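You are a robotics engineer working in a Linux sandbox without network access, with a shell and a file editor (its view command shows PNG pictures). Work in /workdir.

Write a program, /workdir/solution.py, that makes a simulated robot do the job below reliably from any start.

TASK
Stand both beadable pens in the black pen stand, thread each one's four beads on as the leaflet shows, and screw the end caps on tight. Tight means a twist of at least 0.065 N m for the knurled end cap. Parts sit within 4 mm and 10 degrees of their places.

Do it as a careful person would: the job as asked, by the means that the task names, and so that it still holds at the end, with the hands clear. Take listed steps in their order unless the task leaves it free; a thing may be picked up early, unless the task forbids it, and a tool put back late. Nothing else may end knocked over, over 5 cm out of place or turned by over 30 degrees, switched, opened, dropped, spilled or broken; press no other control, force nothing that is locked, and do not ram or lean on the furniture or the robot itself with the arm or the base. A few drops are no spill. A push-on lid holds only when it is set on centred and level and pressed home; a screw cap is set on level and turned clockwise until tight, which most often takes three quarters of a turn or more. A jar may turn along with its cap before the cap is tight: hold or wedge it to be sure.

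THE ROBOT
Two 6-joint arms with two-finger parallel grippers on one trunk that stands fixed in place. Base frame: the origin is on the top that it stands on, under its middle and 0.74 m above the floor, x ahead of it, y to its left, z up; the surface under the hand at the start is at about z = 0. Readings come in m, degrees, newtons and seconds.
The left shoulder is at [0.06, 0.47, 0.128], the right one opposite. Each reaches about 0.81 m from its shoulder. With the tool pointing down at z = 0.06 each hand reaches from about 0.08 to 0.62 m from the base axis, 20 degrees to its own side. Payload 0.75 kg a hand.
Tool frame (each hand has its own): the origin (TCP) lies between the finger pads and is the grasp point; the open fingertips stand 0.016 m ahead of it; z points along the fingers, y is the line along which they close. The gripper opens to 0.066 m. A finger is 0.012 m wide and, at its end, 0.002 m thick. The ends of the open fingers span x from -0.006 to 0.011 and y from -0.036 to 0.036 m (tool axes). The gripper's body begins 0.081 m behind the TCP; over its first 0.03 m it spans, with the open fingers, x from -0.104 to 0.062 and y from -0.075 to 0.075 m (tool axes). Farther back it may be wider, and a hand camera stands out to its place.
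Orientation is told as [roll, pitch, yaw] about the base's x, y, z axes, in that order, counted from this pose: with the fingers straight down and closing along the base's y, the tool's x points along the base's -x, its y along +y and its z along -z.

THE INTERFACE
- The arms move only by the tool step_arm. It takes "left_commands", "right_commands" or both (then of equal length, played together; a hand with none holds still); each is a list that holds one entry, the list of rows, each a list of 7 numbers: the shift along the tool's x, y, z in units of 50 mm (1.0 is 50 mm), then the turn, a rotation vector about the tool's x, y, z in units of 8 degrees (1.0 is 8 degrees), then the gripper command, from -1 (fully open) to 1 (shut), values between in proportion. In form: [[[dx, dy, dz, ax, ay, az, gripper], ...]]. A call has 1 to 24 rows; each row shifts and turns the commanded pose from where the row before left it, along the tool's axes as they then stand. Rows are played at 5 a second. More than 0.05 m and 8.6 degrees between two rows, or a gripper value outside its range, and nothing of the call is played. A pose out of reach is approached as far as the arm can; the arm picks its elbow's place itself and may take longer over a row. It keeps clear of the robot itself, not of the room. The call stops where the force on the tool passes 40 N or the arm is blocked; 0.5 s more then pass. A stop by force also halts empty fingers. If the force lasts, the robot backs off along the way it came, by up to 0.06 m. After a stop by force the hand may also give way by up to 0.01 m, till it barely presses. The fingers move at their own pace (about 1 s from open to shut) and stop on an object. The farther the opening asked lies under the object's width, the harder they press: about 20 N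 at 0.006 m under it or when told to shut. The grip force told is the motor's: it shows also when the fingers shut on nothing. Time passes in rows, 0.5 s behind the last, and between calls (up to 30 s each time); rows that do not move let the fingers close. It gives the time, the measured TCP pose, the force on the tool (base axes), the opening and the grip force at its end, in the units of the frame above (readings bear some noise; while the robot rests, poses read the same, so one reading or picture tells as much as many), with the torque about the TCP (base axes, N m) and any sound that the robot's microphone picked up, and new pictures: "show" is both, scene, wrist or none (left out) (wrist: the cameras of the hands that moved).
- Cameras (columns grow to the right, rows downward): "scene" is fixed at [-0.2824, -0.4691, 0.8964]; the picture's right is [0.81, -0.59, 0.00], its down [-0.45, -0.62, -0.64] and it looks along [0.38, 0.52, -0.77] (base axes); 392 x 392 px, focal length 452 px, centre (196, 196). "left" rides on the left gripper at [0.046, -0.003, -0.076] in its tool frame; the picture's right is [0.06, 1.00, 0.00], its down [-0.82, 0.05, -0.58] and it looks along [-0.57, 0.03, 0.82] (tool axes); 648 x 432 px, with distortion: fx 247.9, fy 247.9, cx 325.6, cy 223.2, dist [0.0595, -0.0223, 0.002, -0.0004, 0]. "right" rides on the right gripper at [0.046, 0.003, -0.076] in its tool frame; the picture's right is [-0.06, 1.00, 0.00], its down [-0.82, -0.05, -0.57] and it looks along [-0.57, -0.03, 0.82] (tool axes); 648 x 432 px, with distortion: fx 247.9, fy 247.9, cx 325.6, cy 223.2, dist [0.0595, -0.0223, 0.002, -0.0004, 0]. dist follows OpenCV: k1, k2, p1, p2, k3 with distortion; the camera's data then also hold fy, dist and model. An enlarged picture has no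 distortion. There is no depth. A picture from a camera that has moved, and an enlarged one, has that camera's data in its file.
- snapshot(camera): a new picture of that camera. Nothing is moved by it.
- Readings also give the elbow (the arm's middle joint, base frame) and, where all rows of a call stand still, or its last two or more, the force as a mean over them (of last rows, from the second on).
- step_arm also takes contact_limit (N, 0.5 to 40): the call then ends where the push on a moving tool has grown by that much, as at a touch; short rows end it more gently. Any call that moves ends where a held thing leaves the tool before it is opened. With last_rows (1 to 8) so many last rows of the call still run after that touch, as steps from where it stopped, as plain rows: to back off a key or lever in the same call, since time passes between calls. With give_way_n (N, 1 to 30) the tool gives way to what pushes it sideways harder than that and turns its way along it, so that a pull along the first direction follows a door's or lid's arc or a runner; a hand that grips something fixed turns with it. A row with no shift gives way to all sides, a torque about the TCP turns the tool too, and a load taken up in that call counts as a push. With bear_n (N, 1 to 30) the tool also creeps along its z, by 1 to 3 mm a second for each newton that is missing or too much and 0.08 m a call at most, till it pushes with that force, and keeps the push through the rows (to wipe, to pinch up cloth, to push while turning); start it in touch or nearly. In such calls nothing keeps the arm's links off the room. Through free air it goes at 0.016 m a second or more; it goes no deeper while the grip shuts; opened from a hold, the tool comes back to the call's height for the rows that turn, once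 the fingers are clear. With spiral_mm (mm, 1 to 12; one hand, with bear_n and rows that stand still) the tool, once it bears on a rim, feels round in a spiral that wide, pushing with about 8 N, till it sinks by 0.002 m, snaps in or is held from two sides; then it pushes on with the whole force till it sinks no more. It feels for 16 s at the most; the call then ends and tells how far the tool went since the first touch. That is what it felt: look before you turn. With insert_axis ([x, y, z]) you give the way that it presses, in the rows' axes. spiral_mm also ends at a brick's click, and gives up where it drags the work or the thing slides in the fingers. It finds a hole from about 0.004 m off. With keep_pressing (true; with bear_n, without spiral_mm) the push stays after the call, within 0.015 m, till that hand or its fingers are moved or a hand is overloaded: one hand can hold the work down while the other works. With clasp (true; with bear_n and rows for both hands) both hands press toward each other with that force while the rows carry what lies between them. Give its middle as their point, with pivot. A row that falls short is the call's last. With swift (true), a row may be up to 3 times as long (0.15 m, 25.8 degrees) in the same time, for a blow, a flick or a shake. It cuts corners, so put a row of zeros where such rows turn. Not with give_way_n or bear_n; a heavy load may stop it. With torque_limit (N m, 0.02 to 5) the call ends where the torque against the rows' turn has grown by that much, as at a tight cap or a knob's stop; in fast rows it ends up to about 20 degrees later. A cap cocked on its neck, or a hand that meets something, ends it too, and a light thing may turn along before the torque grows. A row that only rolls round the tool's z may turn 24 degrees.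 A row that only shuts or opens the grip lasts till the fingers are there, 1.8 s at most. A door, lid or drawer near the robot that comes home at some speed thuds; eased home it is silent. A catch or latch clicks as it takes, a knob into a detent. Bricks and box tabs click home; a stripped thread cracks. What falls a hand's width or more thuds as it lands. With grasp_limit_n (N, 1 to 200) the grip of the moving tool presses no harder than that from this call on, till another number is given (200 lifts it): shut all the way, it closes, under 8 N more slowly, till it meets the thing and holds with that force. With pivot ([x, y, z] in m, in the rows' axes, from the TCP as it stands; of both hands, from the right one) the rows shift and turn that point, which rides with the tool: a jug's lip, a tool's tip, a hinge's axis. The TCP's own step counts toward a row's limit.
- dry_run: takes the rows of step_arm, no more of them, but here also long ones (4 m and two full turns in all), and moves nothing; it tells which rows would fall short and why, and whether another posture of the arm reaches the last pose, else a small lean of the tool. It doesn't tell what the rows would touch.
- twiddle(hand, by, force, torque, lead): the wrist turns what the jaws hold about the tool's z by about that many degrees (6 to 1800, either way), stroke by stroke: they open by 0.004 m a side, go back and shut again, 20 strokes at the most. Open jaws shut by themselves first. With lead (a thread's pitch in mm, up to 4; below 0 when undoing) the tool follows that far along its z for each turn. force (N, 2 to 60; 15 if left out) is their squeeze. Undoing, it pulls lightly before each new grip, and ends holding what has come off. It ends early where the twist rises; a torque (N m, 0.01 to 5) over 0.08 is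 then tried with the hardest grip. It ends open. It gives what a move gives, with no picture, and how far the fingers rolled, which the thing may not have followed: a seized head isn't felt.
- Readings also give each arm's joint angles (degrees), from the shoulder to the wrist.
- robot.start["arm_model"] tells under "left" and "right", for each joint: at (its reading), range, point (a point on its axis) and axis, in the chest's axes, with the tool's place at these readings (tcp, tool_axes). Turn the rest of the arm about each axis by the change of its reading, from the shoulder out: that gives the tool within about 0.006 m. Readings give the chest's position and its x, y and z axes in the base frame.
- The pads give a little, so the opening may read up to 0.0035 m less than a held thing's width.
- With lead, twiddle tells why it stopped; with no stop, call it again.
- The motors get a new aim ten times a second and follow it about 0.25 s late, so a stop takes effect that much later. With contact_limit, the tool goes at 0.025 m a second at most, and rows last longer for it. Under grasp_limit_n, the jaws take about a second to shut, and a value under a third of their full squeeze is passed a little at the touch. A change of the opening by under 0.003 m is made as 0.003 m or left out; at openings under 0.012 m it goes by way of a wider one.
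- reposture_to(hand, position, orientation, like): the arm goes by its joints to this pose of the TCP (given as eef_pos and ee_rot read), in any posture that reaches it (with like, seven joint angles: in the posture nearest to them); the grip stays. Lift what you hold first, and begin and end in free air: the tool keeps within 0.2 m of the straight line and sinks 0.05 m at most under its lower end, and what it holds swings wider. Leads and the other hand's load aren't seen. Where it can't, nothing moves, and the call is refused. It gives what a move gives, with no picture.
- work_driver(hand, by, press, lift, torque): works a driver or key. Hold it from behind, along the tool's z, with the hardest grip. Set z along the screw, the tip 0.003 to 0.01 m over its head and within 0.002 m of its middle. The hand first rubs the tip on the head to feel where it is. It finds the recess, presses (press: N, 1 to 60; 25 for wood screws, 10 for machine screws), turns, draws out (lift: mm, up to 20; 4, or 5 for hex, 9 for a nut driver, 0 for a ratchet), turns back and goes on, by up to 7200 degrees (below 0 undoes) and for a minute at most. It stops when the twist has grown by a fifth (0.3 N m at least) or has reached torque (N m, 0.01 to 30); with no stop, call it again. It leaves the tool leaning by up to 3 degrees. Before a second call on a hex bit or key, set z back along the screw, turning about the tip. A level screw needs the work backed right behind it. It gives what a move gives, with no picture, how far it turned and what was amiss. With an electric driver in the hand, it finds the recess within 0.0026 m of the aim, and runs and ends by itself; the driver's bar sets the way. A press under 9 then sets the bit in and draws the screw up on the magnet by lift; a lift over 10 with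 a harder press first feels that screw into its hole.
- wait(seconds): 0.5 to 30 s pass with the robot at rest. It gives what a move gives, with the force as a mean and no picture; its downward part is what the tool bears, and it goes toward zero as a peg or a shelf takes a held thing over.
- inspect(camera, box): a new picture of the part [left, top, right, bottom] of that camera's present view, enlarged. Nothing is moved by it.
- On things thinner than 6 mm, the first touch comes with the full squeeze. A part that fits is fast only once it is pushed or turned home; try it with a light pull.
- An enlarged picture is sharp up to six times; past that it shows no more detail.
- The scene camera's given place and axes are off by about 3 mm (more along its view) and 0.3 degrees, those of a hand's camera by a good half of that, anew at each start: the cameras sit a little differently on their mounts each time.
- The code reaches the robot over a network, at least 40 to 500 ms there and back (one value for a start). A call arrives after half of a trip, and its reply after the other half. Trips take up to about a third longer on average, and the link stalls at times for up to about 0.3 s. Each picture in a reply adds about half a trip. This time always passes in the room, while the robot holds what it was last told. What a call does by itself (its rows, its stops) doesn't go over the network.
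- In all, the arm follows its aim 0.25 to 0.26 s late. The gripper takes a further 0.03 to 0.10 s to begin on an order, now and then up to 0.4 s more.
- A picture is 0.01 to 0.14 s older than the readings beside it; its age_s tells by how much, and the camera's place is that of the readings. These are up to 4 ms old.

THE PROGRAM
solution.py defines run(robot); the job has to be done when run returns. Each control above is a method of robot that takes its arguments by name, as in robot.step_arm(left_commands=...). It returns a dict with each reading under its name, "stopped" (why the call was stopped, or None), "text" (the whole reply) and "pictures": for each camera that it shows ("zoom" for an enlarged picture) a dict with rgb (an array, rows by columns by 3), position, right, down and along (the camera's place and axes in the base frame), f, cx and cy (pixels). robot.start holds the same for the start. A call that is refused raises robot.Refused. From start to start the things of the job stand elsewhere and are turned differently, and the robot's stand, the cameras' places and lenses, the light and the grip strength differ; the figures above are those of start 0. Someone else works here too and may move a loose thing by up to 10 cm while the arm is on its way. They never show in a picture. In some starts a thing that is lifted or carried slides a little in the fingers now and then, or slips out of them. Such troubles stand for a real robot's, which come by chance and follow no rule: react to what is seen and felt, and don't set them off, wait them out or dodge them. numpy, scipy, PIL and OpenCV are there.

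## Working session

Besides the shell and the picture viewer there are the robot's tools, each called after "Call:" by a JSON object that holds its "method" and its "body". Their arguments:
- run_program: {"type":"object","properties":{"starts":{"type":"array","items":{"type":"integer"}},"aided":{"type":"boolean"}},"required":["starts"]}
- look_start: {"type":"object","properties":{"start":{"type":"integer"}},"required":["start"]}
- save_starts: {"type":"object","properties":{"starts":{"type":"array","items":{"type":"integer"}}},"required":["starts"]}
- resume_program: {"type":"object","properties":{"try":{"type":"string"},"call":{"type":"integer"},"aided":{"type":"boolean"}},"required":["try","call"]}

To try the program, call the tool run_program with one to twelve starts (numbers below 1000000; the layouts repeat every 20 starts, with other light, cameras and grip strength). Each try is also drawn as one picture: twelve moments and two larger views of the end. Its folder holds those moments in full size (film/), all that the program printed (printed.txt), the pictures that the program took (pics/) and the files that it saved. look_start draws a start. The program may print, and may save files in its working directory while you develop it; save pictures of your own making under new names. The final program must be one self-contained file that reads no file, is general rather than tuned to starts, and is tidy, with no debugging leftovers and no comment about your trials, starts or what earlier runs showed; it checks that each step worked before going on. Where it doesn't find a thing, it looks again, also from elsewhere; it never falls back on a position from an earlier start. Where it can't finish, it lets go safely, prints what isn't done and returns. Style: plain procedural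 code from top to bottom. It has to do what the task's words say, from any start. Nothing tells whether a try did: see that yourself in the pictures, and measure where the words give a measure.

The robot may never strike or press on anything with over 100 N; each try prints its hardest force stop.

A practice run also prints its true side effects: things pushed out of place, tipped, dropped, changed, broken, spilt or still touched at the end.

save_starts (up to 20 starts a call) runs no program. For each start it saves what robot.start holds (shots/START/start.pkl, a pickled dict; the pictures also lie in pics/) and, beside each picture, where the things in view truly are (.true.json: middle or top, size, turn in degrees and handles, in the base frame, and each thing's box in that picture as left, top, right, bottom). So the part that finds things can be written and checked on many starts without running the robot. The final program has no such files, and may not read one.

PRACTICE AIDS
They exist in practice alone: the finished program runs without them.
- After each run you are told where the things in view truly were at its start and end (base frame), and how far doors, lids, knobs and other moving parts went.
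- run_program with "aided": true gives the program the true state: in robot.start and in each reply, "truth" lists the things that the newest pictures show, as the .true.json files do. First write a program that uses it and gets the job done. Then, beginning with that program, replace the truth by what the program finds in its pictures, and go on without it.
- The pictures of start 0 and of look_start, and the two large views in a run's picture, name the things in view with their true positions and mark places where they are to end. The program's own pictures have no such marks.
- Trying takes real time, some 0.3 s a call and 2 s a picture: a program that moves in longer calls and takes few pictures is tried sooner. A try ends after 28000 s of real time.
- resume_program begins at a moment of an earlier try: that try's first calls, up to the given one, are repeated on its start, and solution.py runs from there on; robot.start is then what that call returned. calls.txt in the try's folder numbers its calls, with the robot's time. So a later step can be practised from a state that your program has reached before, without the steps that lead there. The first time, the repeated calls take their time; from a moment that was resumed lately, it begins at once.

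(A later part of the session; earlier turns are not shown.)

Call:
{"method": "look_start", "body": {"start": 1}}

```text
clock: 0.0
left_eef_pos: [0.3476, 0.057, 0.2275]
left_ee_rot: [1.1, 0.9, -0.5]
left_force: [0.5, 0.3, -0.1]
left_moment: [-0.04, 0.0, -0.04]
left_grip_width: 0.0659
left_gripper_force: 0.0
left_joint angles: [55.1, 35.1, 0.0, 37.8, 0.1, 108.5, 54.6]
left_elbow: [0.1869, 0.288, 0.3392]
right_eef_pos: [0.314, -0.2774, 0.3124]
right_ee_rot: [-0.7, 0.9, 0.1]
right_force: [0.0, -0.8, -0.5]
right_moment: [-0.02, -0.04, -0.01]
right_grip_width: 0.0659
right_gripper_force: 0.1
right_joint angles: [37.2, -4.9, 0.0, 79.5, 0.0, 106.6, 37.1]
right_elbow: [0.0869, -0.45, 0.432]
chest position: [-0.0001, 0.0002, 0.1281]
chest axes: [[1.0, 0.0, 0.0], [0.0, 1.0, 0.0], [0.0, 0.0, 1.0]]
pictures: runs/002_start1/pics/000_scene.png, runs/002_start1/pics/000_right.png, runs/002_start1/pics/000_left.png
```

View /workdir/runs/002_start1/pics/000_left.png

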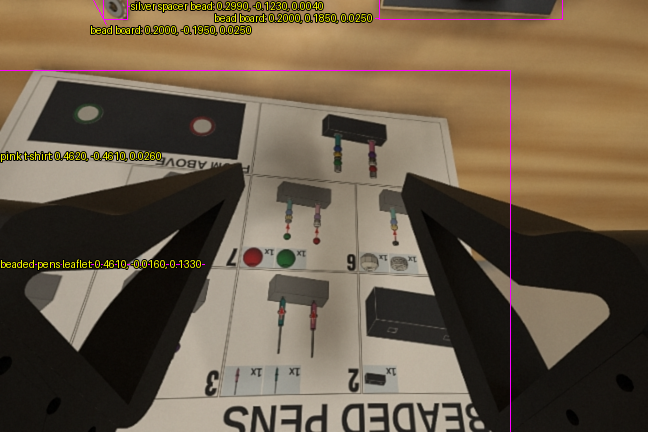

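View /workdir/runs/002_start1/pics/000_scene.png

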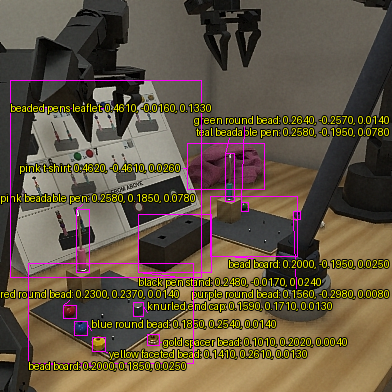

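```bash
mkdir -p /workdir/dev && cd /workdir && cat > dev/base0.py <<'EOF'
import numpy as np, time, pickle, json, os
from scipy.spatial.transform import Rotation as Rot
R0 = np.diag([-1.0, 1.0, -1.0])
def rot_of(rpy):
    return Rot.from_euler('xyz', rpy, degrees=True).as_matrix() @ R0
def rpy_of(R):
    return Rot.from_matrix(R @ R0).as_euler('xyz', degrees=True)
S = {}
LOG = []
def note(r, tag=''):
    S['r'] = r
    LOG.append((tag, {k: v for k, v in r.items()}))
    return r
def pose(h):
    r = S['r']
    return np.array(r[h + '_eef_pos']), rot_of(r[h + '_ee_rot'])
def rows_between(p0, Ra, p1, Rb, g, step=0.04, turn=7.5, nmin=1):
    rv = Rot.from_matrix(Ra.T @ Rb).as_rotvec()
    n = max(nmin, int(np.ceil(np.linalg.norm(p1 - p0) / step)), int(np.ceil(np.degrees(np.linalg.norm(rv)) / turn)))
    rows = []
    R = Ra
    for i in range(n):
        d = R.T @ (p1 - p0) / n
        rows.append(list(d / 0.05) + list(np.degrees(rv) / n / 8) + [g])
        R = R @ Rot.from_rotvec(rv / n).as_matrix()
    return [[float(x) for x in r] for r in rows]
def go(robot, h, p, R, g=-1, show=None, **kw):
    p0, Ra = pose(h)
    rows = rows_between(p0, Ra, np.array(p, float), R, g)
    for i in range(0, len(rows), 24):
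        a = {h + '_commands': [rows[i:i + 24]]}
        if show and i + 24 >= len(rows): a['show'] = show
        r = note(robot.step_arm(**a, **kw), 'go')
    q, Rq = pose(h)
    print('go', h, np.round(p, 4), np.round(rpy_of(R), 1), '->', np.round((q - p) * 1000, 1), np.round(rpy_of(Rq), 1), r['stopped'], 't', r['clock'], 'F', r[h + '_force'])
    return r
def dump():
    pickle.dump(LOG, open('log.pkl', 'wb'))
EOF
cat dev/base0.py > solution.py && cat >> solution.py <<'EOF'
def run(robot):
    note(robot.start)
    print(os.getcwd(), [m for m in dir(robot) if not m.startswith('_')])
    h = 'left'
    r = go(robot, h, [0.27, 0.03, 0.30], rot_of([0, -20, 0]), show='wrist')
    print(r['text']); print(r.keys())
    for i in range(3):
        r = note(robot.step_arm(left_commands=[[[0, 0, 0, 0, 0, 0, -1]]]))
        print(r['clock'], r['left_eef_pos'], r['left_ee_rot'])
    r = go(robot, h, [0.27, 0.0, 0.33], rot_of([0, 0, 0]), show='wrist')
    r = go(robot, h, [0.25, 0.0, 0.30], rot_of([0, -40, 0]), show='wrist')
    r = note(robot.inspect(camera='left', box=[216, 20, 432, 164]))
    print(r['text'], {k: (v if k != 'rgb' else v.shape) for k, v in r['pictures']['zoom'].items()})
    r = note(robot.inspect(camera='scene', box=[0, 80, 200, 280]))
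    dump()
EOF
```

```text
(no output)
```

Call:
{"method": "run_program", "body": {"starts": [1], "aided": true}}

```text
start 1: the program ran to its end; ended at 6 s after 8 calls; force stops 0; side effects: none; picture: runs/003_start1/film.png
truly, at the start (base frame, m): black pen stand middle [0.248, -0.017, 0.024], turned 94.0 degrees; pink beadable pen middle [0.258, 0.185, 0.078], turned -90.0 degrees; purple round bead middle [0.156, -0.298, 0.008], turned 25.0 degrees; gold spacer bead middle [0.101, 0.202, 0.004], turned -1.0 degrees; red round bead middle [0.23, 0.237, 0.014], turned -86.0 degrees; teal beadable pen middle [0.258, -0.195, 0.078], turned -90.0 degrees; blue round bead middle [0.185, 0.254, 0.014], turned -121.0 degrees; yellow faceted bead middle [0.141, 0.261, 0.013], turned 75.0 degrees; silver spacer bead middle [0.299, -0.123, 0.004], turned 13.0 degrees; green round bead middle [0.264, -0.257, 0.014], turned 162.0 degrees; knurled end cap middle [0.159, 0.171, 0.013], turned 10.0 degrees; beaded pens leaflet middle [0.461, -0.016, 0.133], turned -94.0 degrees; bead board middle [0.2, 0.185, 0.025], turned -90.0 degrees; bead board middle [0.2, -0.195, 0.025], turned -90.0 degrees; pink t-shirt middle [0.462, -0.461, 0.026], its own corners (two of the hem, then the upper outer ends) [[0.48, -0.468, 0.001], [0.446, -0.41, 0.001], [0.424, -0.374, 0.005], [0.529, -0.534, 0.001]], the middle of its top edge [0.461, -0.346, 0.001], 24% lying open
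truly, at the end (base frame, m): black pen stand middle [0.248, -0.017, 0.024], turned 94.0 degrees; pink beadable pen middle [0.258, 0.185, 0.078], turned -90.0 degrees; purple round bead middle [0.156, -0.298, 0.008], turned 25.0 degrees; gold spacer bead middle [0.101, 0.202, 0.004], turned -1.0 degrees; red round bead middle [0.23, 0.237, 0.014], turned -86.0 degrees; teal beadable pen middle [0.258, -0.195, 0.078], turned -90.0 degrees; blue round bead middle [0.185, 0.254, 0.014], turned -121.0 degrees; yellow faceted bead middle [0.141, 0.261, 0.013], turned 75.0 degrees; silver spacer bead middle [0.299, -0.123, 0.004], turned 13.0 degrees; green round bead middle [0.264, -0.257, 0.014], turned 162.0 degrees; knurled end cap middle [0.159, 0.171, 0.013], turned 10.0 degrees; beaded pens leaflet middle [0.461, -0.016, 0.133], turned -94.0 degrees; bead board middle [0.2, -0.195, 0.025], turned -90.0 degrees; bead board middle [0.2, 0.185, 0.025], turned -90.0 degrees; pink t-shirt middle [0.462, -0.461, 0.026], its own corners (two of the hem, then the upper outer ends) [[0.48, -0.468, 0.001], [0.446, -0.41, 0.001], [0.424, -0.374, 0.005], [0.529, -0.534, 0.001]], the middle of its top edge [0.461, -0.346, 0.001], 24% lying open
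/workdir/runs/003_start1 ['Refused', 'start']
go left [0.27 0.03 0.3 ] [  0. -20.   0.] -> [ -2.5  -5.5 -12.3] [  1.7 -19.4  -1.2] None t 1.2 F [-0.4, -0.2, -2.0]
clock: 1.2
left_eef_pos: [0.2675, 0.0245, 0.2877]
left_ee_rot: [1.7, -19.4, -1.2]
left_force: [-0.4, -0.2, -2.0]
left_moment: [-0.01, -0.01, -0.04]
left_grip_width: 0.0659
left_gripper_force: 0.1
left_joint angles: [72.6, 27.8, 0.0, 40.7, -19.6, 105.9, 65.2]
left_elbow: [0.1179, 0.286, 0.366]
right_eef_pos: [0.3139, -0.2774, 0.3124]
right_ee_rot: [-0.7, 0.9, 0.1]
right_force: [-0.6, -0.4, 0.1]
right_moment: [0.04, -0.03, 0.02]
right_grip_width: 0.0659
right_gripper_force: 0.0
right_joint angles: [37.2, -4.9, 0.0, 79.5, 0.0, 106.6, 37.1]
right_elbow: [0.0869, -0.45, 0.432]
left joints allow a turn about the tool's z of: [240.0, -110.0]
chest position: [-0.0001, 0.0002, 0.1281]
chest axes: [[1.0, 0.0, 0.0], [0.0, 1.0, 0.0], [0.0, 0.0, 1.0]]
dict_keys(['stopped', 'text', 'clock', 'left_eef_pos', 'left_ee_rot', 'left_force', 'left_moment', 'left_grip_width', 'left_gripper_force', 'left_joint angles', 'left_elbow', 'right_eef_pos', 'right_ee_rot', 'right_force', 'right_moment', 'right_grip_width', 'right_gripper_force', 'right_joint angles', 'right_elbow', "left joints allow a turn about the tool's z of", 'chest position', 'chest axes', 'truth', 'pictures'])
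2.0 [0.2685, 0.0252, 0.2887] [1.7, -19.7, -1.1]
2.7 [0.2686, 0.0252, 0.289] [1.7, -19.7, -1.0]
3.5 [0.2686, 0.0252, 0.2892] [1.6, -19.7, -1.0]
go left [0.27 0.   0.33] [0. 0. 0.] -> [ -3.1  22.3 -17.1] [ -0.3 -15.    0.3] None t 4.5 F [-0.9, 1.2, -0.4]
go left [0.25 0.   0.3 ] [  0. -40.   0.] -> [ 0.1 -2.4 -6.6] [  0.6 -39.   -0.7] None t 5.8 F [-0.1, -5.1, 1.1]
3.04 times; it has an f, cx and cy of its own {'position': array([ 0.1651, -0.0048,  0.3225]), 'right': array([-0.0415,  0.9987, -0.0304]), 'down': array([0.2688, 0.0404, 0.9623]), 'along': array([ 0.9624,  0.0318, -0.2701]), 'f': 752.9, 'cx': 328.4, 'cy': 608.3, 'age_s': 0.047, 'rgb': (436, 648, 3)}
```

```bash
cd /workdir; ls -R runs/003_start1; cat runs/003_start1/calls.txt
```

```text
runs/003_start1:
calls.txt
film
film.png
log.pkl
pics
printed.txt
solution.py

runs/003_start1/film:
00_0s.png
01_0s.png
02_0s.png
03_6s.png
04_6s.png
05_6s.png
06_6s.png
07_6s.png
08_6s.png
09_6s.png
10_6s.png
11_6s.png

runs/003_start1/pics:
000_left.json
000_left.png
000_right.json
000_right.png
000_scene.json
000_scene.png
001_left.json
001_left.png
005_left.json
005_left.png
006_left.json
006_left.png
008_zoom.json
008_zoom.png
009_zoom.json
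009_zoom.png
1 1.2 s step_arm
2 2.0 s step_arm
3 2.7 s step_arm
4 3.5 s step_arm
5 4.5 s step_arm
6 5.8 s step_arm
7 5.9 s inspect
8 6.0 s inspect
```

View /workdir/runs/003_start1/pics/006_left.png

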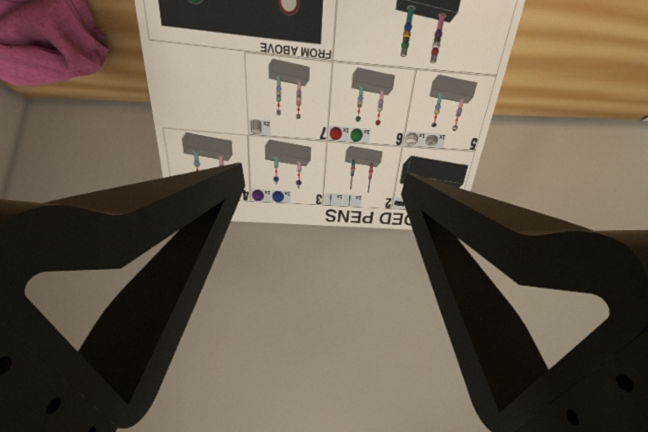

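View /workdir/runs/003_start1/pics/008_zoom.png

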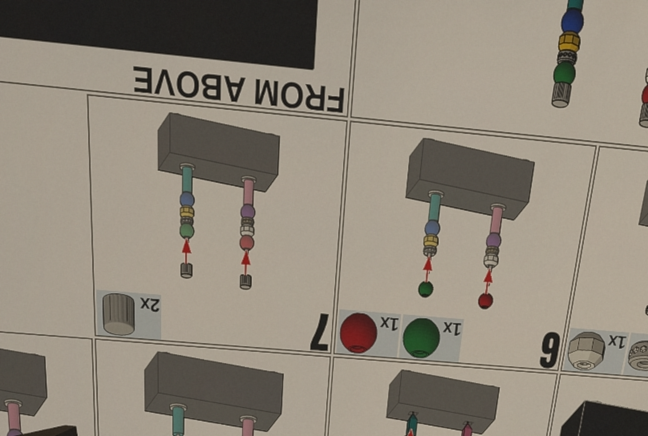

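View /workdir/runs/003_start1/pics/001_left.png

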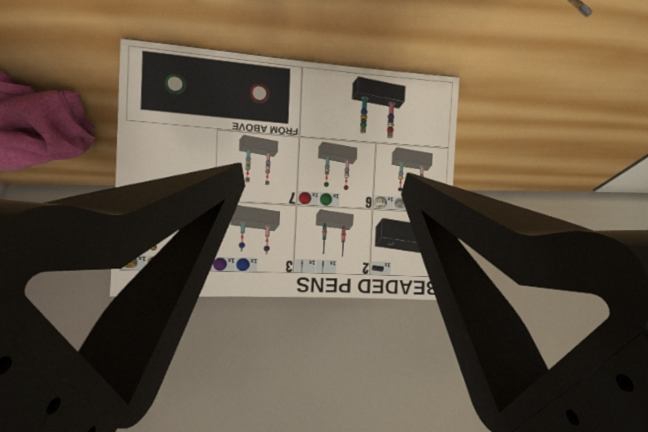

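View /workdir/runs/003_start1/film.png

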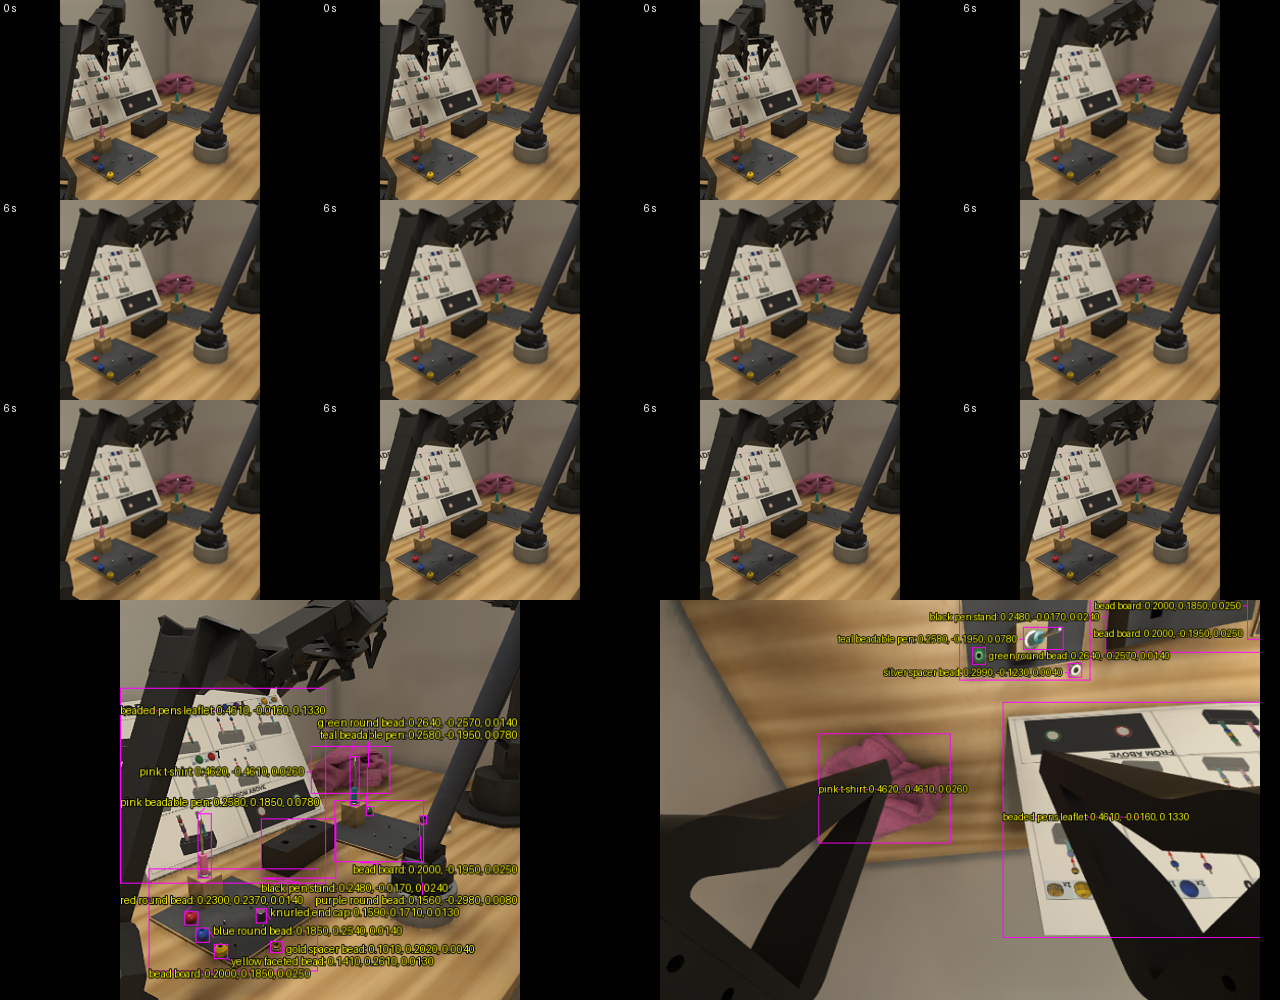

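```bash
cd /workdir && cat >> dev/base0.py <<'EOF'
import cv2
def project(c, P):
    P = np.atleast_2d(P) - c['position']
    X = np.stack([P @ c['right'], P @ c['down'], P @ c['along']], 1)
    K = np.array([[c['f'], 0, c['cx']], [0, c.get('fy', c['f']), c['cy']], [0, 0, 1.0]])
    uv, _ = cv2.projectPoints(X, np.zeros(3), np.zeros(3), K, np.array(c.get('dist', np.zeros(5)), float))
    return uv.reshape(-1, 2)
def truth(name, r=None):
    return [t for t in (r or S['r'])['truth'] if t['name'] == name]
def zoom_at(robot, h, uv, w):
    hh = w * 2 / 3
    l = int(np.clip(uv[0] - w / 2, 0, 648 - w)); t = int(np.clip(uv[1] - hh / 2, 0, 432 - hh))
    return note(robot.inspect(camera=h, box=[l, t, int(l + w), int(t + hh)]), 'zoom')
EOF
cat dev/base0.py > solution.py && cat >> solution.py <<'EOF'
def run(robot):
    note(robot.start)
    t0 = time.time()
    print(type(robot.start['truth']), robot.start['truth'] if isinstance(robot.start['truth'], dict) else robot.start['truth'][0])
    h = 'left'
    r = go(robot, h, [0.27, -0.01, 0.26], rot_of([0, -20, 0]))
    r = go(robot, h, [0.29, -0.01, 0.21], rot_of([0, -35, 0]), show='wrist')
    for b in ([108, 0, 324, 144], [324, 0, 540, 144], [216, 80, 432, 224]):
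        note(robot.inspect(camera=h, box=b))
    r = go(robot, h, [0.27, -0.01, 0.26], rot_of([0, -20, 0]))
    r = go(robot, h, [0.25, -0.01, 0.12], rot_of([0, 0, 0]), show='wrist')
    c = r['pictures'][h]
    zoom_at(robot, h, project(c, [0.248, 0.018, 0.048])[0], 140)
    r = go(robot, h, [0.20, 0.0, 0.2], rot_of([0, 0, 0]))
    r = go(robot, h, [0.20, 0.185, 0.2], rot_of([0, 0, 0]), show='wrist')
    r = go(robot, h, [0.16, 0.22, 0.08], rot_of([0, 0, 0]), show='wrist')
    c = r['pictures'][h]
    for p in ([0.23, 0.237, 0.014], [0.141, 0.261, 0.013], [0.159, 0.171, 0.013]):
        zoom_at(robot, h, project(c, p)[0], 108)
    r = go(robot, h, [0.20, 0.185, 0.13], rot_of([0, -45, 0]), show='wrist')
    c = r['pictures'][h]
    for p in ([0.258, 0.185, 0.06], [0.258, 0.185, 0.135]):
        zoom_at(robot, h, project(c, p)[0], 150)
    print(time.time() - t0)
    dump()
EOF
```

```text
(no output)
```

Call:
{"method": "run_program", "body": {"starts": [1], "aided": true}}

```text
start 1: the program crashed; ended at 3 s after 5 calls; force stops 0; side effects: none; picture: runs/004_start1/film.png
truly, at the start (base frame, m): black pen stand middle [0.248, -0.017, 0.024], turned 94.0 degrees; pink beadable pen middle [0.258, 0.185, 0.078], turned -90.0 degrees; purple round bead middle [0.156, -0.298, 0.008], turned 25.0 degrees; gold spacer bead middle [0.101, 0.202, 0.004], turned -1.0 degrees; red round bead middle [0.23, 0.237, 0.014], turned -86.0 degrees; teal beadable pen middle [0.258, -0.195, 0.078], turned -90.0 degrees; blue round bead middle [0.185, 0.254, 0.014], turned -121.0 degrees; yellow faceted bead middle [0.141, 0.261, 0.013], turned 75.0 degrees; silver spacer bead middle [0.299, -0.123, 0.004], turned 13.0 degrees; green round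 bead middle [0.264, -0.257, 0.014], turned 162.0 degrees; knurled end cap middle [0.159, 0.171, 0.013], turned 10.0 degrees; beaded pens leaflet middle [0.461, -0.016, 0.133], turned -94.0 degrees; bead board middle [0.2, 0.185, 0.025], turned -90.0 degrees; bead board middle [0.2, -0.195, 0.025], turned -90.0 degrees; pink t-shirt middle [0.462, -0.461, 0.026], its own corners (two of the hem, then the upper outer ends) [[0.48, -0.468, 0.001], [0.446, -0.41, 0.001], [0.424, -0.374, 0.005], [0.529, -0.534, 0.001]], the middle of its top edge [0.461, -0.346, 0.001], 24% lying open
truly, at the end (base frame, m): black pen stand middle [0.248, -0.017, 0.024], turned 94.0 degrees; pink beadable pen middle [0.258, 0.185, 0.078], turned -90.0 degrees; purple round bead middle [0.156, -0.298, 0.008], turned 25.0 degrees; gold spacer bead middle [0.101, 0.202, 0.004], turned -1.0 degrees; red round bead middle [0.23, 0.237, 0.014], turned -86.0 degrees; teal beadable pen middle [0.258, -0.195, 0.078], turned -90.0 degrees; blue round bead middle [0.185, 0.254, 0.014], turned -121.0 degrees; yellow faceted bead middle [0.141, 0.261, 0.013], turned 75.0 degrees; silver spacer bead middle [0.299, -0.123, 0.004], turned 13.0 degrees; green round bead middle [0.264, -0.257, 0.014], turned 162.0 degrees; knurled end cap middle [0.159, 0.171, 0.013], turned 10.0 degrees; beaded pens leaflet middle [0.461, -0.016, 0.133], turned -94.0 degrees; bead board middle [0.2, -0.195, 0.025], turned -90.0 degrees; bead board middle [0.2, 0.185, 0.025], turned -90.0 degrees; pink t-shirt middle [0.462, -0.461, 0.026], its own corners (two of the hem, then the upper outer ends) [[0.48, -0.468, 0.001], [0.446, -0.41, 0.001], [0.424, -0.374, 0.005], [0.529, -0.534, 0.001]], the middle of its top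 edge [0.461, -0.346, 0.001], 24% lying open
<class 'list'> {'name': 'black pen stand', 'centre': [0.248, -0.017, 0.024], 'size': [0.14, 0.056, 0.048], 'yaw': 94.0, 'tilt': 0, 'foot_top_z': [0.0, 0.048]}
go left [ 0.27 -0.01  0.26] [  0. -20.   0.] -> [-4.9 -1.5 -0.2] [  0.3 -19.6  -0.8] None t 1.2 F [-1.6, 4.3, -3.1]
go left [ 0.29 -0.01  0.21] [  0. -35.   0.] -> [ 5.4 -0.7 -9.8] [  0.8 -35.    0.5] None t 2.3 F [2.6, -4.7, 0.5]
Traceback (most recent call last):
  File "solution.py", line 61, in run
    r = go(robot, h, [0.27, -0.01, 0.26], rot_of([0, -20, 0]))
  File "solution.py", line 28, in go
    p0, Ra = pose(h)
             ~~~~^^^
  File "solution.py", line 16, in pose
    return np.array(r[h + '_eef_pos']), rot_of(r[h + '_ee_rot'])
                    ~^^^^^^^^^^^^^^^^
KeyError: 'left_eef_pos'
```

```bash
cd /workdir && for f in dev/base0.py solution.py; do python3 - "$f" <<'EOF'
import sys
f=sys.argv[1]
s=open(f).read()
s=s.replace("    S['r'] = r\n","    if 'left_eef_pos' in r: S['r'] = r\n")
open(f,'w').write(s)
EOF
done
```

```text
(no output)
```

Call:
{"method": "run_program", "body": {"starts": [1]}}

```text
start 1: the program crashed; ended at 0 s after 0 calls; force stops 0; side effects: none; picture: runs/005_start1/film.png
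truly, at the start (base frame, m): black pen stand middle [0.248, -0.017, 0.024], turned 94.0 degrees; pink beadable pen middle [0.258, 0.185, 0.078], turned -90.0 degrees; purple round bead middle [0.156, -0.298, 0.008], turned 25.0 degrees; gold spacer bead middle [0.101, 0.202, 0.004], turned -1.0 degrees; red round bead middle [0.23, 0.237, 0.014], turned -86.0 degrees; teal beadable pen middle [0.258, -0.195, 0.078], turned -90.0 degrees; blue round bead middle [0.185, 0.254, 0.014], turned -121.0 degrees; yellow faceted bead middle [0.141, 0.261, 0.013], turned 75.0 degrees; silver spacer bead middle [0.299, -0.123, 0.004], turned 13.0 degrees; green round bead middle [0.264, -0.257, 0.014], turned 162.0 degrees; knurled end cap middle [0.159, 0.171, 0.013], turned 10.0 degrees; beaded pens leaflet middle [0.461, -0.016, 0.133], turned -94.0 degrees; bead board middle [0.2, 0.185, 0.025], turned -90.0 degrees; bead board middle [0.2, -0.195, 0.025], turned -90.0 degrees; pink t-shirt middle [0.462, -0.461, 0.026], its own corners (two of the hem, then the upper outer ends) [[0.48, -0.468, 0.001], [0.446, -0.41, 0.001], [0.424, -0.374, 0.005], [0.529, -0.534, 0.001]], the middle of its top edge [0.461, -0.346, 0.001], 24% lying open
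truly, at the end (base frame, m): black pen stand middle [0.248, -0.017, 0.024], turned 94.0 degrees; pink beadable pen middle [0.258, 0.185, 0.078], turned -90.0 degrees; purple round bead middle [0.156, -0.298, 0.008], turned 25.0 degrees; gold spacer bead middle [0.101, 0.202, 0.004], turned -1.0 degrees; red round bead middle [0.23, 0.237, 0.014], turned -86.0 degrees; teal beadable pen middle [0.258, -0.195, 0.078], turned -90.0 degrees; blue round bead middle [0.185, 0.254, 0.014], turned -121.0 degrees; yellow faceted bead middle [0.141, 0.261, 0.013], turned 75.0 degrees; silver spacer bead middle [0.299, -0.123, 0.004], turned 13.0 degrees; green round bead middle [0.264, -0.257, 0.014], turned 162.0 degrees; knurled end cap middle [0.159, 0.171, 0.013], turned 10.0 degrees; beaded pens leaflet middle [0.461, -0.016, 0.133], turned -94.0 degrees; bead board middle [0.2, 0.185, 0.025], turned -90.0 degrees; bead board middle [0.2, -0.195, 0.025], turned -90.0 degrees; pink t-shirt middle [0.462, -0.461, 0.026], its own corners (two of the hem, then the upper outer ends) [[0.48, -0.468, 0.001], [0.446, -0.41, 0.001], [0.424, -0.374, 0.005], [0.529, -0.534, 0.001]], the middle of its top edge [0.461, -0.346, 0.001], 24% lying open
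Traceback (most recent call last):
  File "solution.py", line 55, in run
    print(type(robot.start['truth']), robot.start['truth'] if isinstance(robot.start['truth'], dict) else robot.start['truth'][0])
               ~~~~~~~~~~~^^^^^^^^^
KeyError: 'truth'
```

Call:
{"method": "run_program", "body": {"starts": [1], "aided": true}}

```text
start 1: the program ran to its end; ended at 12 s after 17 calls; force stops 0; side effects: none; picture: runs/006_start1/film.png
truly, at the start (base frame, m): black pen stand middle [0.248, -0.017, 0.024], turned 94.0 degrees; pink beadable pen middle [0.258, 0.185, 0.078], turned -90.0 degrees; purple round bead middle [0.156, -0.298, 0.008], turned 25.0 degrees; gold spacer bead middle [0.101, 0.202, 0.004], turned -1.0 degrees; red round bead middle [0.23, 0.237, 0.014], turned -86.0 degrees; teal beadable pen middle [0.258, -0.195, 0.078], turned -90.0 degrees; blue round bead middle [0.185, 0.254, 0.014], turned -121.0 degrees; yellow faceted bead middle [0.141, 0.261, 0.013], turned 75.0 degrees; silver spacer bead middle [0.299, -0.123, 0.004], turned 13.0 degrees; green round bead middle [0.264, -0.257, 0.014], turned 162.0 degrees; knurled end cap middle [0.159, 0.171, 0.013], turned 10.0 degrees; beaded pens leaflet middle [0.461, -0.016, 0.133], turned -94.0 degrees; bead board middle [0.2, 0.185, 0.025], turned -90.0 degrees; bead board middle [0.2, -0.195, 0.025], turned -90.0 degrees; pink t-shirt middle [0.462, -0.461, 0.026], its own corners (two of the hem, then the upper outer ends) [[0.48, -0.468, 0.001], [0.446, -0.41, 0.001], [0.424, -0.374, 0.005], [0.529, -0.534, 0.001]], the middle of its top edge [0.461, -0.346, 0.001], 24% lying open
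truly, at the end (base frame, m): black pen stand middle [0.248, -0.017, 0.024], turned 94.0 degrees; pink beadable pen middle [0.258, 0.185, 0.078], turned -90.0 degrees; purple round bead middle [0.156, -0.298, 0.008], turned 25.0 degrees; gold spacer bead middle [0.101, 0.202, 0.004], turned -1.0 degrees; red round bead middle [0.23, 0.237, 0.014], turned -86.0 degrees; teal beadable pen middle [0.258, -0.195, 0.078], turned -90.0 degrees; blue round bead middle [0.185, 0.254, 0.014], turned -121.0 degrees; yellow faceted bead middle [0.141, 0.261, 0.013], turned 75.0 degrees; silver spacer bead middle [0.299, -0.123, 0.004], turned 13.0 degrees; green round bead middle [0.264, -0.257, 0.014], turned 162.0 degrees; knurled end cap middle [0.159, 0.171, 0.013], turned 10.0 degrees; bead board middle [0.2, 0.185, 0.025], turned -90.0 degrees; beaded pens leaflet middle [0.461, -0.016, 0.133], turned -94.0 degrees; bead board middle [0.2, -0.195, 0.025], turned -90.0 degrees; pink t-shirt middle [0.462, -0.461, 0.026], its own corners (two of the hem, then the upper outer ends) [[0.48, -0.468, 0.001], [0.446, -0.41, 0.001], [0.424, -0.374, 0.005], [0.529, -0.534, 0.001]], the middle of its top edge [0.461, -0.346, 0.001], 24% lying open
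<class 'list'> {'name': 'black pen stand', 'centre': [0.248, -0.017, 0.024], 'size': [0.14, 0.056, 0.048], 'yaw': 94.0, 'tilt': 0, 'foot_top_z': [0.0, 0.048]}
go left [ 0.27 -0.01  0.26] [  0. -20.   0.] -> [-4.9 -1.5 -0.2] [  0.3 -19.6  -0.8] None t 1.2 F [-1.6, 4.3, -3.1]
go left [ 0.29 -0.01  0.21] [  0. -35.   0.] -> [ 5.4 -0.7 -9.8] [  0.8 -35.    0.5] None t 2.3 F [2.6, -4.7, 0.5]
go left [ 0.27 -0.01  0.26] [  0. -20.   0.] -> [-5.7  3.2  9.6] [ -0.8 -21.   -0.1] None t 4.0 F [-1.9, 4.2, -1.4]
go left [ 0.25 -0.01  0.12] [0. 0. 0.] -> [ 4.8 -2.5  7.6] [-0.6 -0.4  0.2] None t 5.3 F [0.1, -0.4, 1.3]
go left [0.2 0.  0.2] [0. 0. 0.] -> [  2.    3.1 -16.5] [ 1.8  0.8 -0.3] None t 6.6 F [-0.3, 0.3, -0.8]
go left [0.2   0.185 0.2  ] [0. 0. 0.] -> [-4. -5.  5.] [-1.5 -0.1  0.5] None t 8.2 F [0.7, -1.5, 0.4]
go left [0.16 0.22 0.08] [0. 0. 0.] -> [3.5 2.  6.4] [-0.9 -0.4  0.1] None t 9.5 F [-0.1, -0.1, 0.6]
go left [0.2   0.185 0.13 ] [  0. -45.   0.] -> [-0.6  5.3 -6.3] [  1.5 -44.4  -1. ] None t 11.6 F [-0.3, 2.3, -0.2]
12.979079723358154
```

```bash
cd /workdir; cat > dev/mont.py <<'EOF'
import sys, glob
from PIL import Image, ImageDraw
def mont(files, out, cols=3, w=None):
    ims=[Image.open(f).convert('RGB') for f in files]
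    if w: ims=[i.resize((w,int(i.height*w/i.width)),Image.LANCZOS) for i in ims]
    W=max(i.width for i in ims); H=max(i.height for i in ims)
    M=Image.new('RGB',(W*cols,H*((len(ims)+cols-1)//cols)))
    d=ImageDraw.Draw(M)
    for k,(f,i) in enumerate(zip(files,ims)):
        M.paste(i,((k%cols)*W,(k//cols)*H))
        d.text(((k%cols)*W+3,(k//cols)*H+3),'/'.join(f.split('/')[-3::2]),fill=(255,255,0))
    M.save(out)
if __name__=='__main__':
    mont(sys.argv[4:],sys.argv[1],int(sys.argv[2]),int(sys.argv[3]) or None)
EOF
ls runs/006*/pics/*.png
```

```text
runs/006_start1/pics/000_left.png
runs/006_start1/pics/000_right.png
runs/006_start1/pics/000_scene.png
runs/006_start1/pics/002_left.png
runs/006_start1/pics/003_zoom.png
runs/006_start1/pics/004_zoom.png
runs/006_start1/pics/005_zoom.png
runs/006_start1/pics/007_left.png
runs/006_start1/pics/009_zoom.png
runs/006_start1/pics/011_left.png
runs/006_start1/pics/012_left.png
runs/006_start1/pics/013_zoom.png
runs/006_start1/pics/014_zoom.png
runs/006_start1/pics/015_zoom.png
runs/006_start1/pics/016_left.png
runs/006_start1/pics/018_zoom.png
runs/006_start1/pics/019_zoom.png
```

```bash
cd /workdir && R=runs/006_start1/pics; python3 dev/mont.py tmp/a.png 2 0 $R/002_left.png $R/003_zoom.png $R/004_zoom.png $R/005_zoom.png $R/007_left.png $R/009_zoom.png; python3 dev/mont.py tmp/b.png 3 0 $R/01*.png
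```

```text
(no output)
```

View /workdir/tmp/a.png

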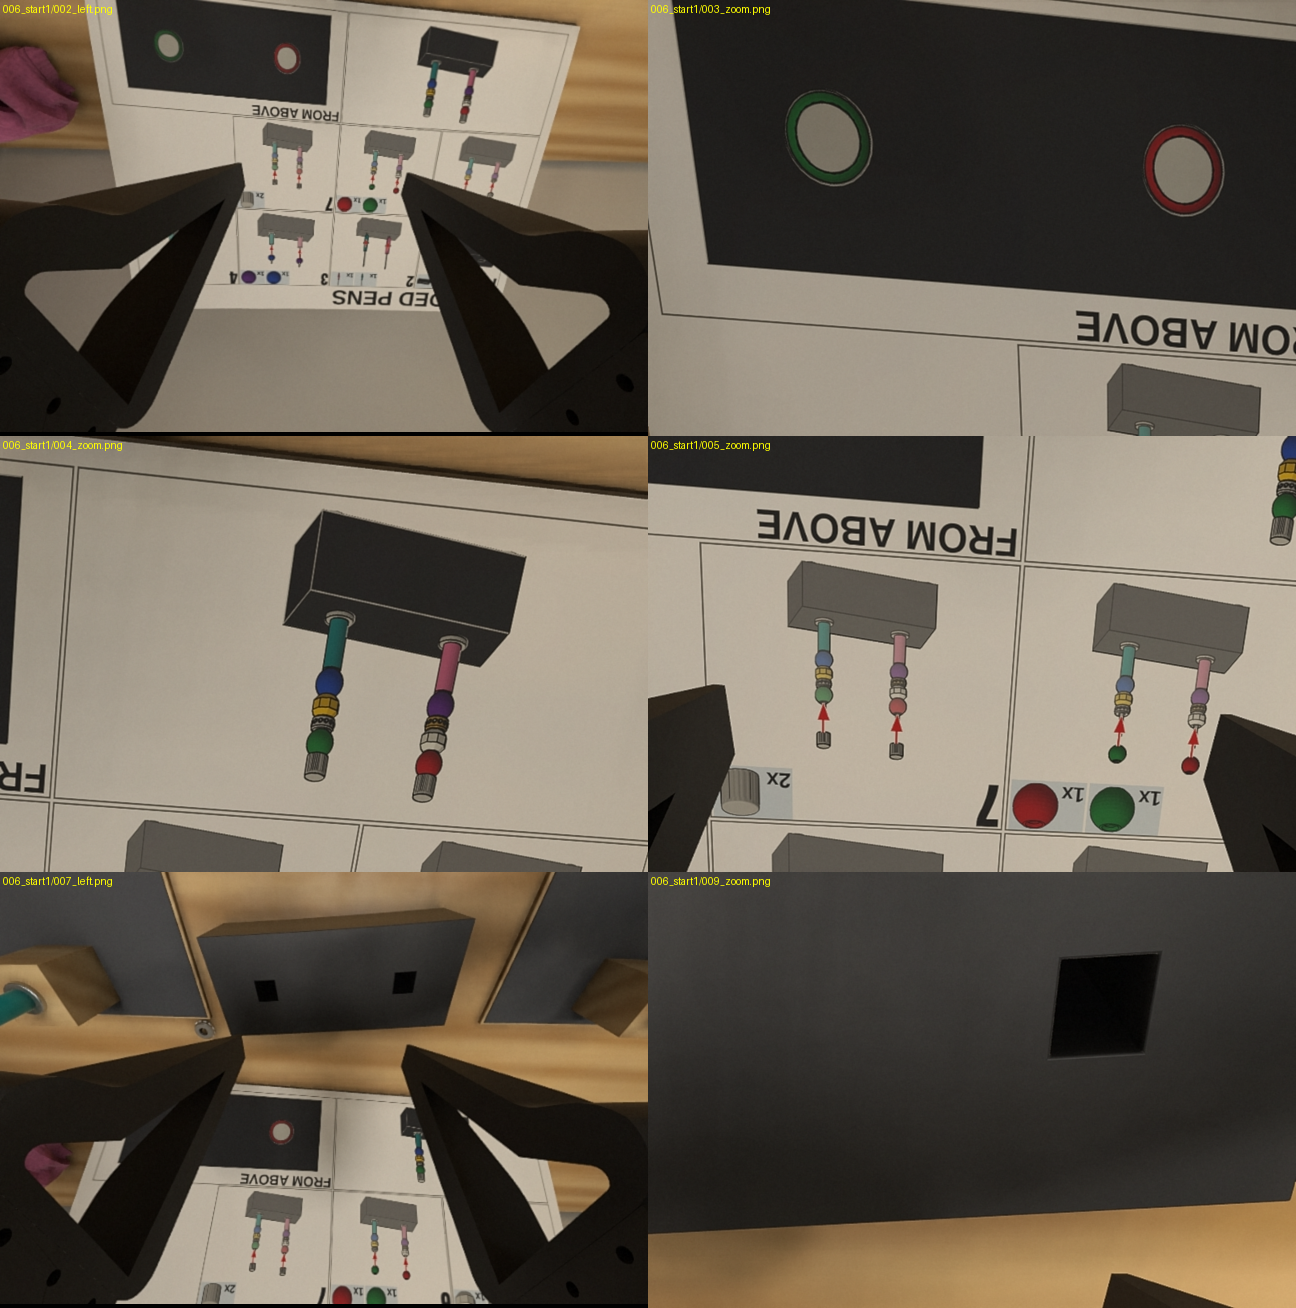

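View /workdir/tmp/b.png

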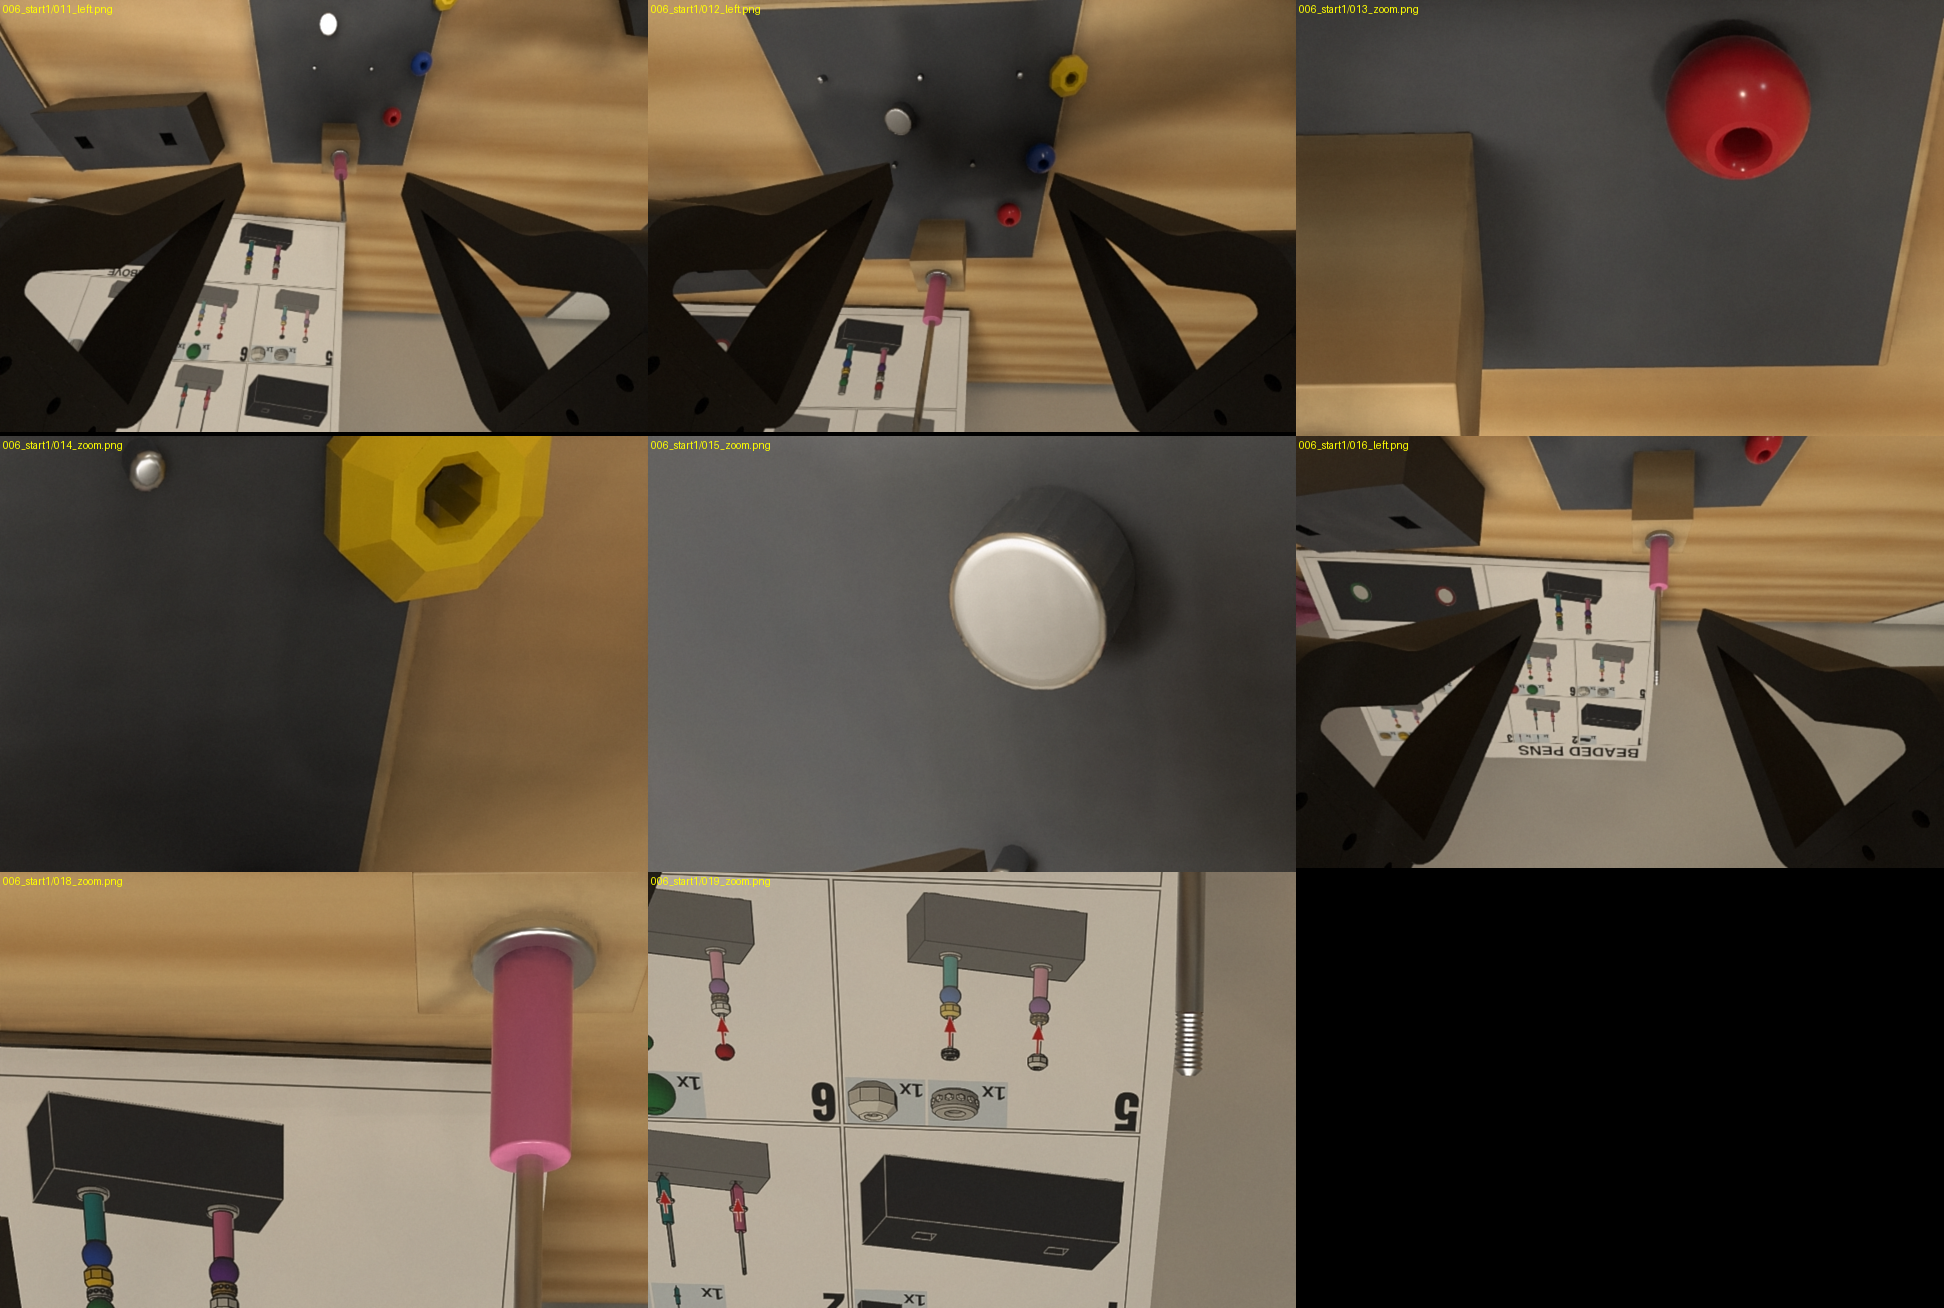

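```bash
cd /workdir && cat dev/base0.py > solution.py && cat >> solution.py <<'EOF'
def step(robot, h, rows, **kw):
    return note(robot.step_arm(**{h + '_commands': [[[float(x) for x in r] for r in rows]]}, **kw))
def run(robot):
    note(robot.start)
    t0 = time.time()
    h = 'left'
    r = go(robot, h, [0.22, 0.02, 0.19], rot_of([0, 0, 0]))
    for i in range(4):
        r = note(robot.wait(seconds=2)); print('wait', r['clock'], r['left_eef_pos'], r['left_joint angles'])
    for ax in range(3):
        p0, R = pose(h)
        out = []
        c = 0
        for d in [1] * 8 + [-1] * 12 + [1] * 4:
            row = [0] * 6 + [-1]; row[ax] = d / 50; c += d
            r = step(robot, h, [row])
            out.append((c, *np.round(R.T @ (pose(h)[0] - p0) * 1000, 1).tolist()))
        print('axis', ax, out)
    # dither
    for rep in range(3):
        rows = []; last = np.zeros(3)
        for k in range(16):
            a = 10 * (1 - (k + 1) / 16)
            cur = a * np.array([np.cos(k * np.pi / 2), np.sin(k * np.pi / 2), np.cos(k * np.pi / 2 + 0.8)])
            rows.append(list((cur - last) / 50) + [0, 0, 0, -1]); last = cur
        r = step(robot, h, rows); print('dither', r['clock'], r['left_eef_pos'], r['left_ee_rot'])
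        r = step(robot, h, [[0.4, 0.4 * (-1) ** rep, -0.4, 0, 0, 0, -1], [0] * 6 + [-1], [0] * 6 + [-1], [-0.4, -0.4 * (-1) ** rep, 0.4, 0, 0, 0, -1]]); print('away', r['clock'], r['left_eef_pos'], r['left_ee_rot'])
        for i in range(3):
            r = note(robot.wait(seconds=[1, 4, 15][i])); print('   wait', r['clock'], r['left_eef_pos'], r['left_ee_rot'])
    print(time.time() - t0)
    dump()
EOF
```

```text
(no output)
```

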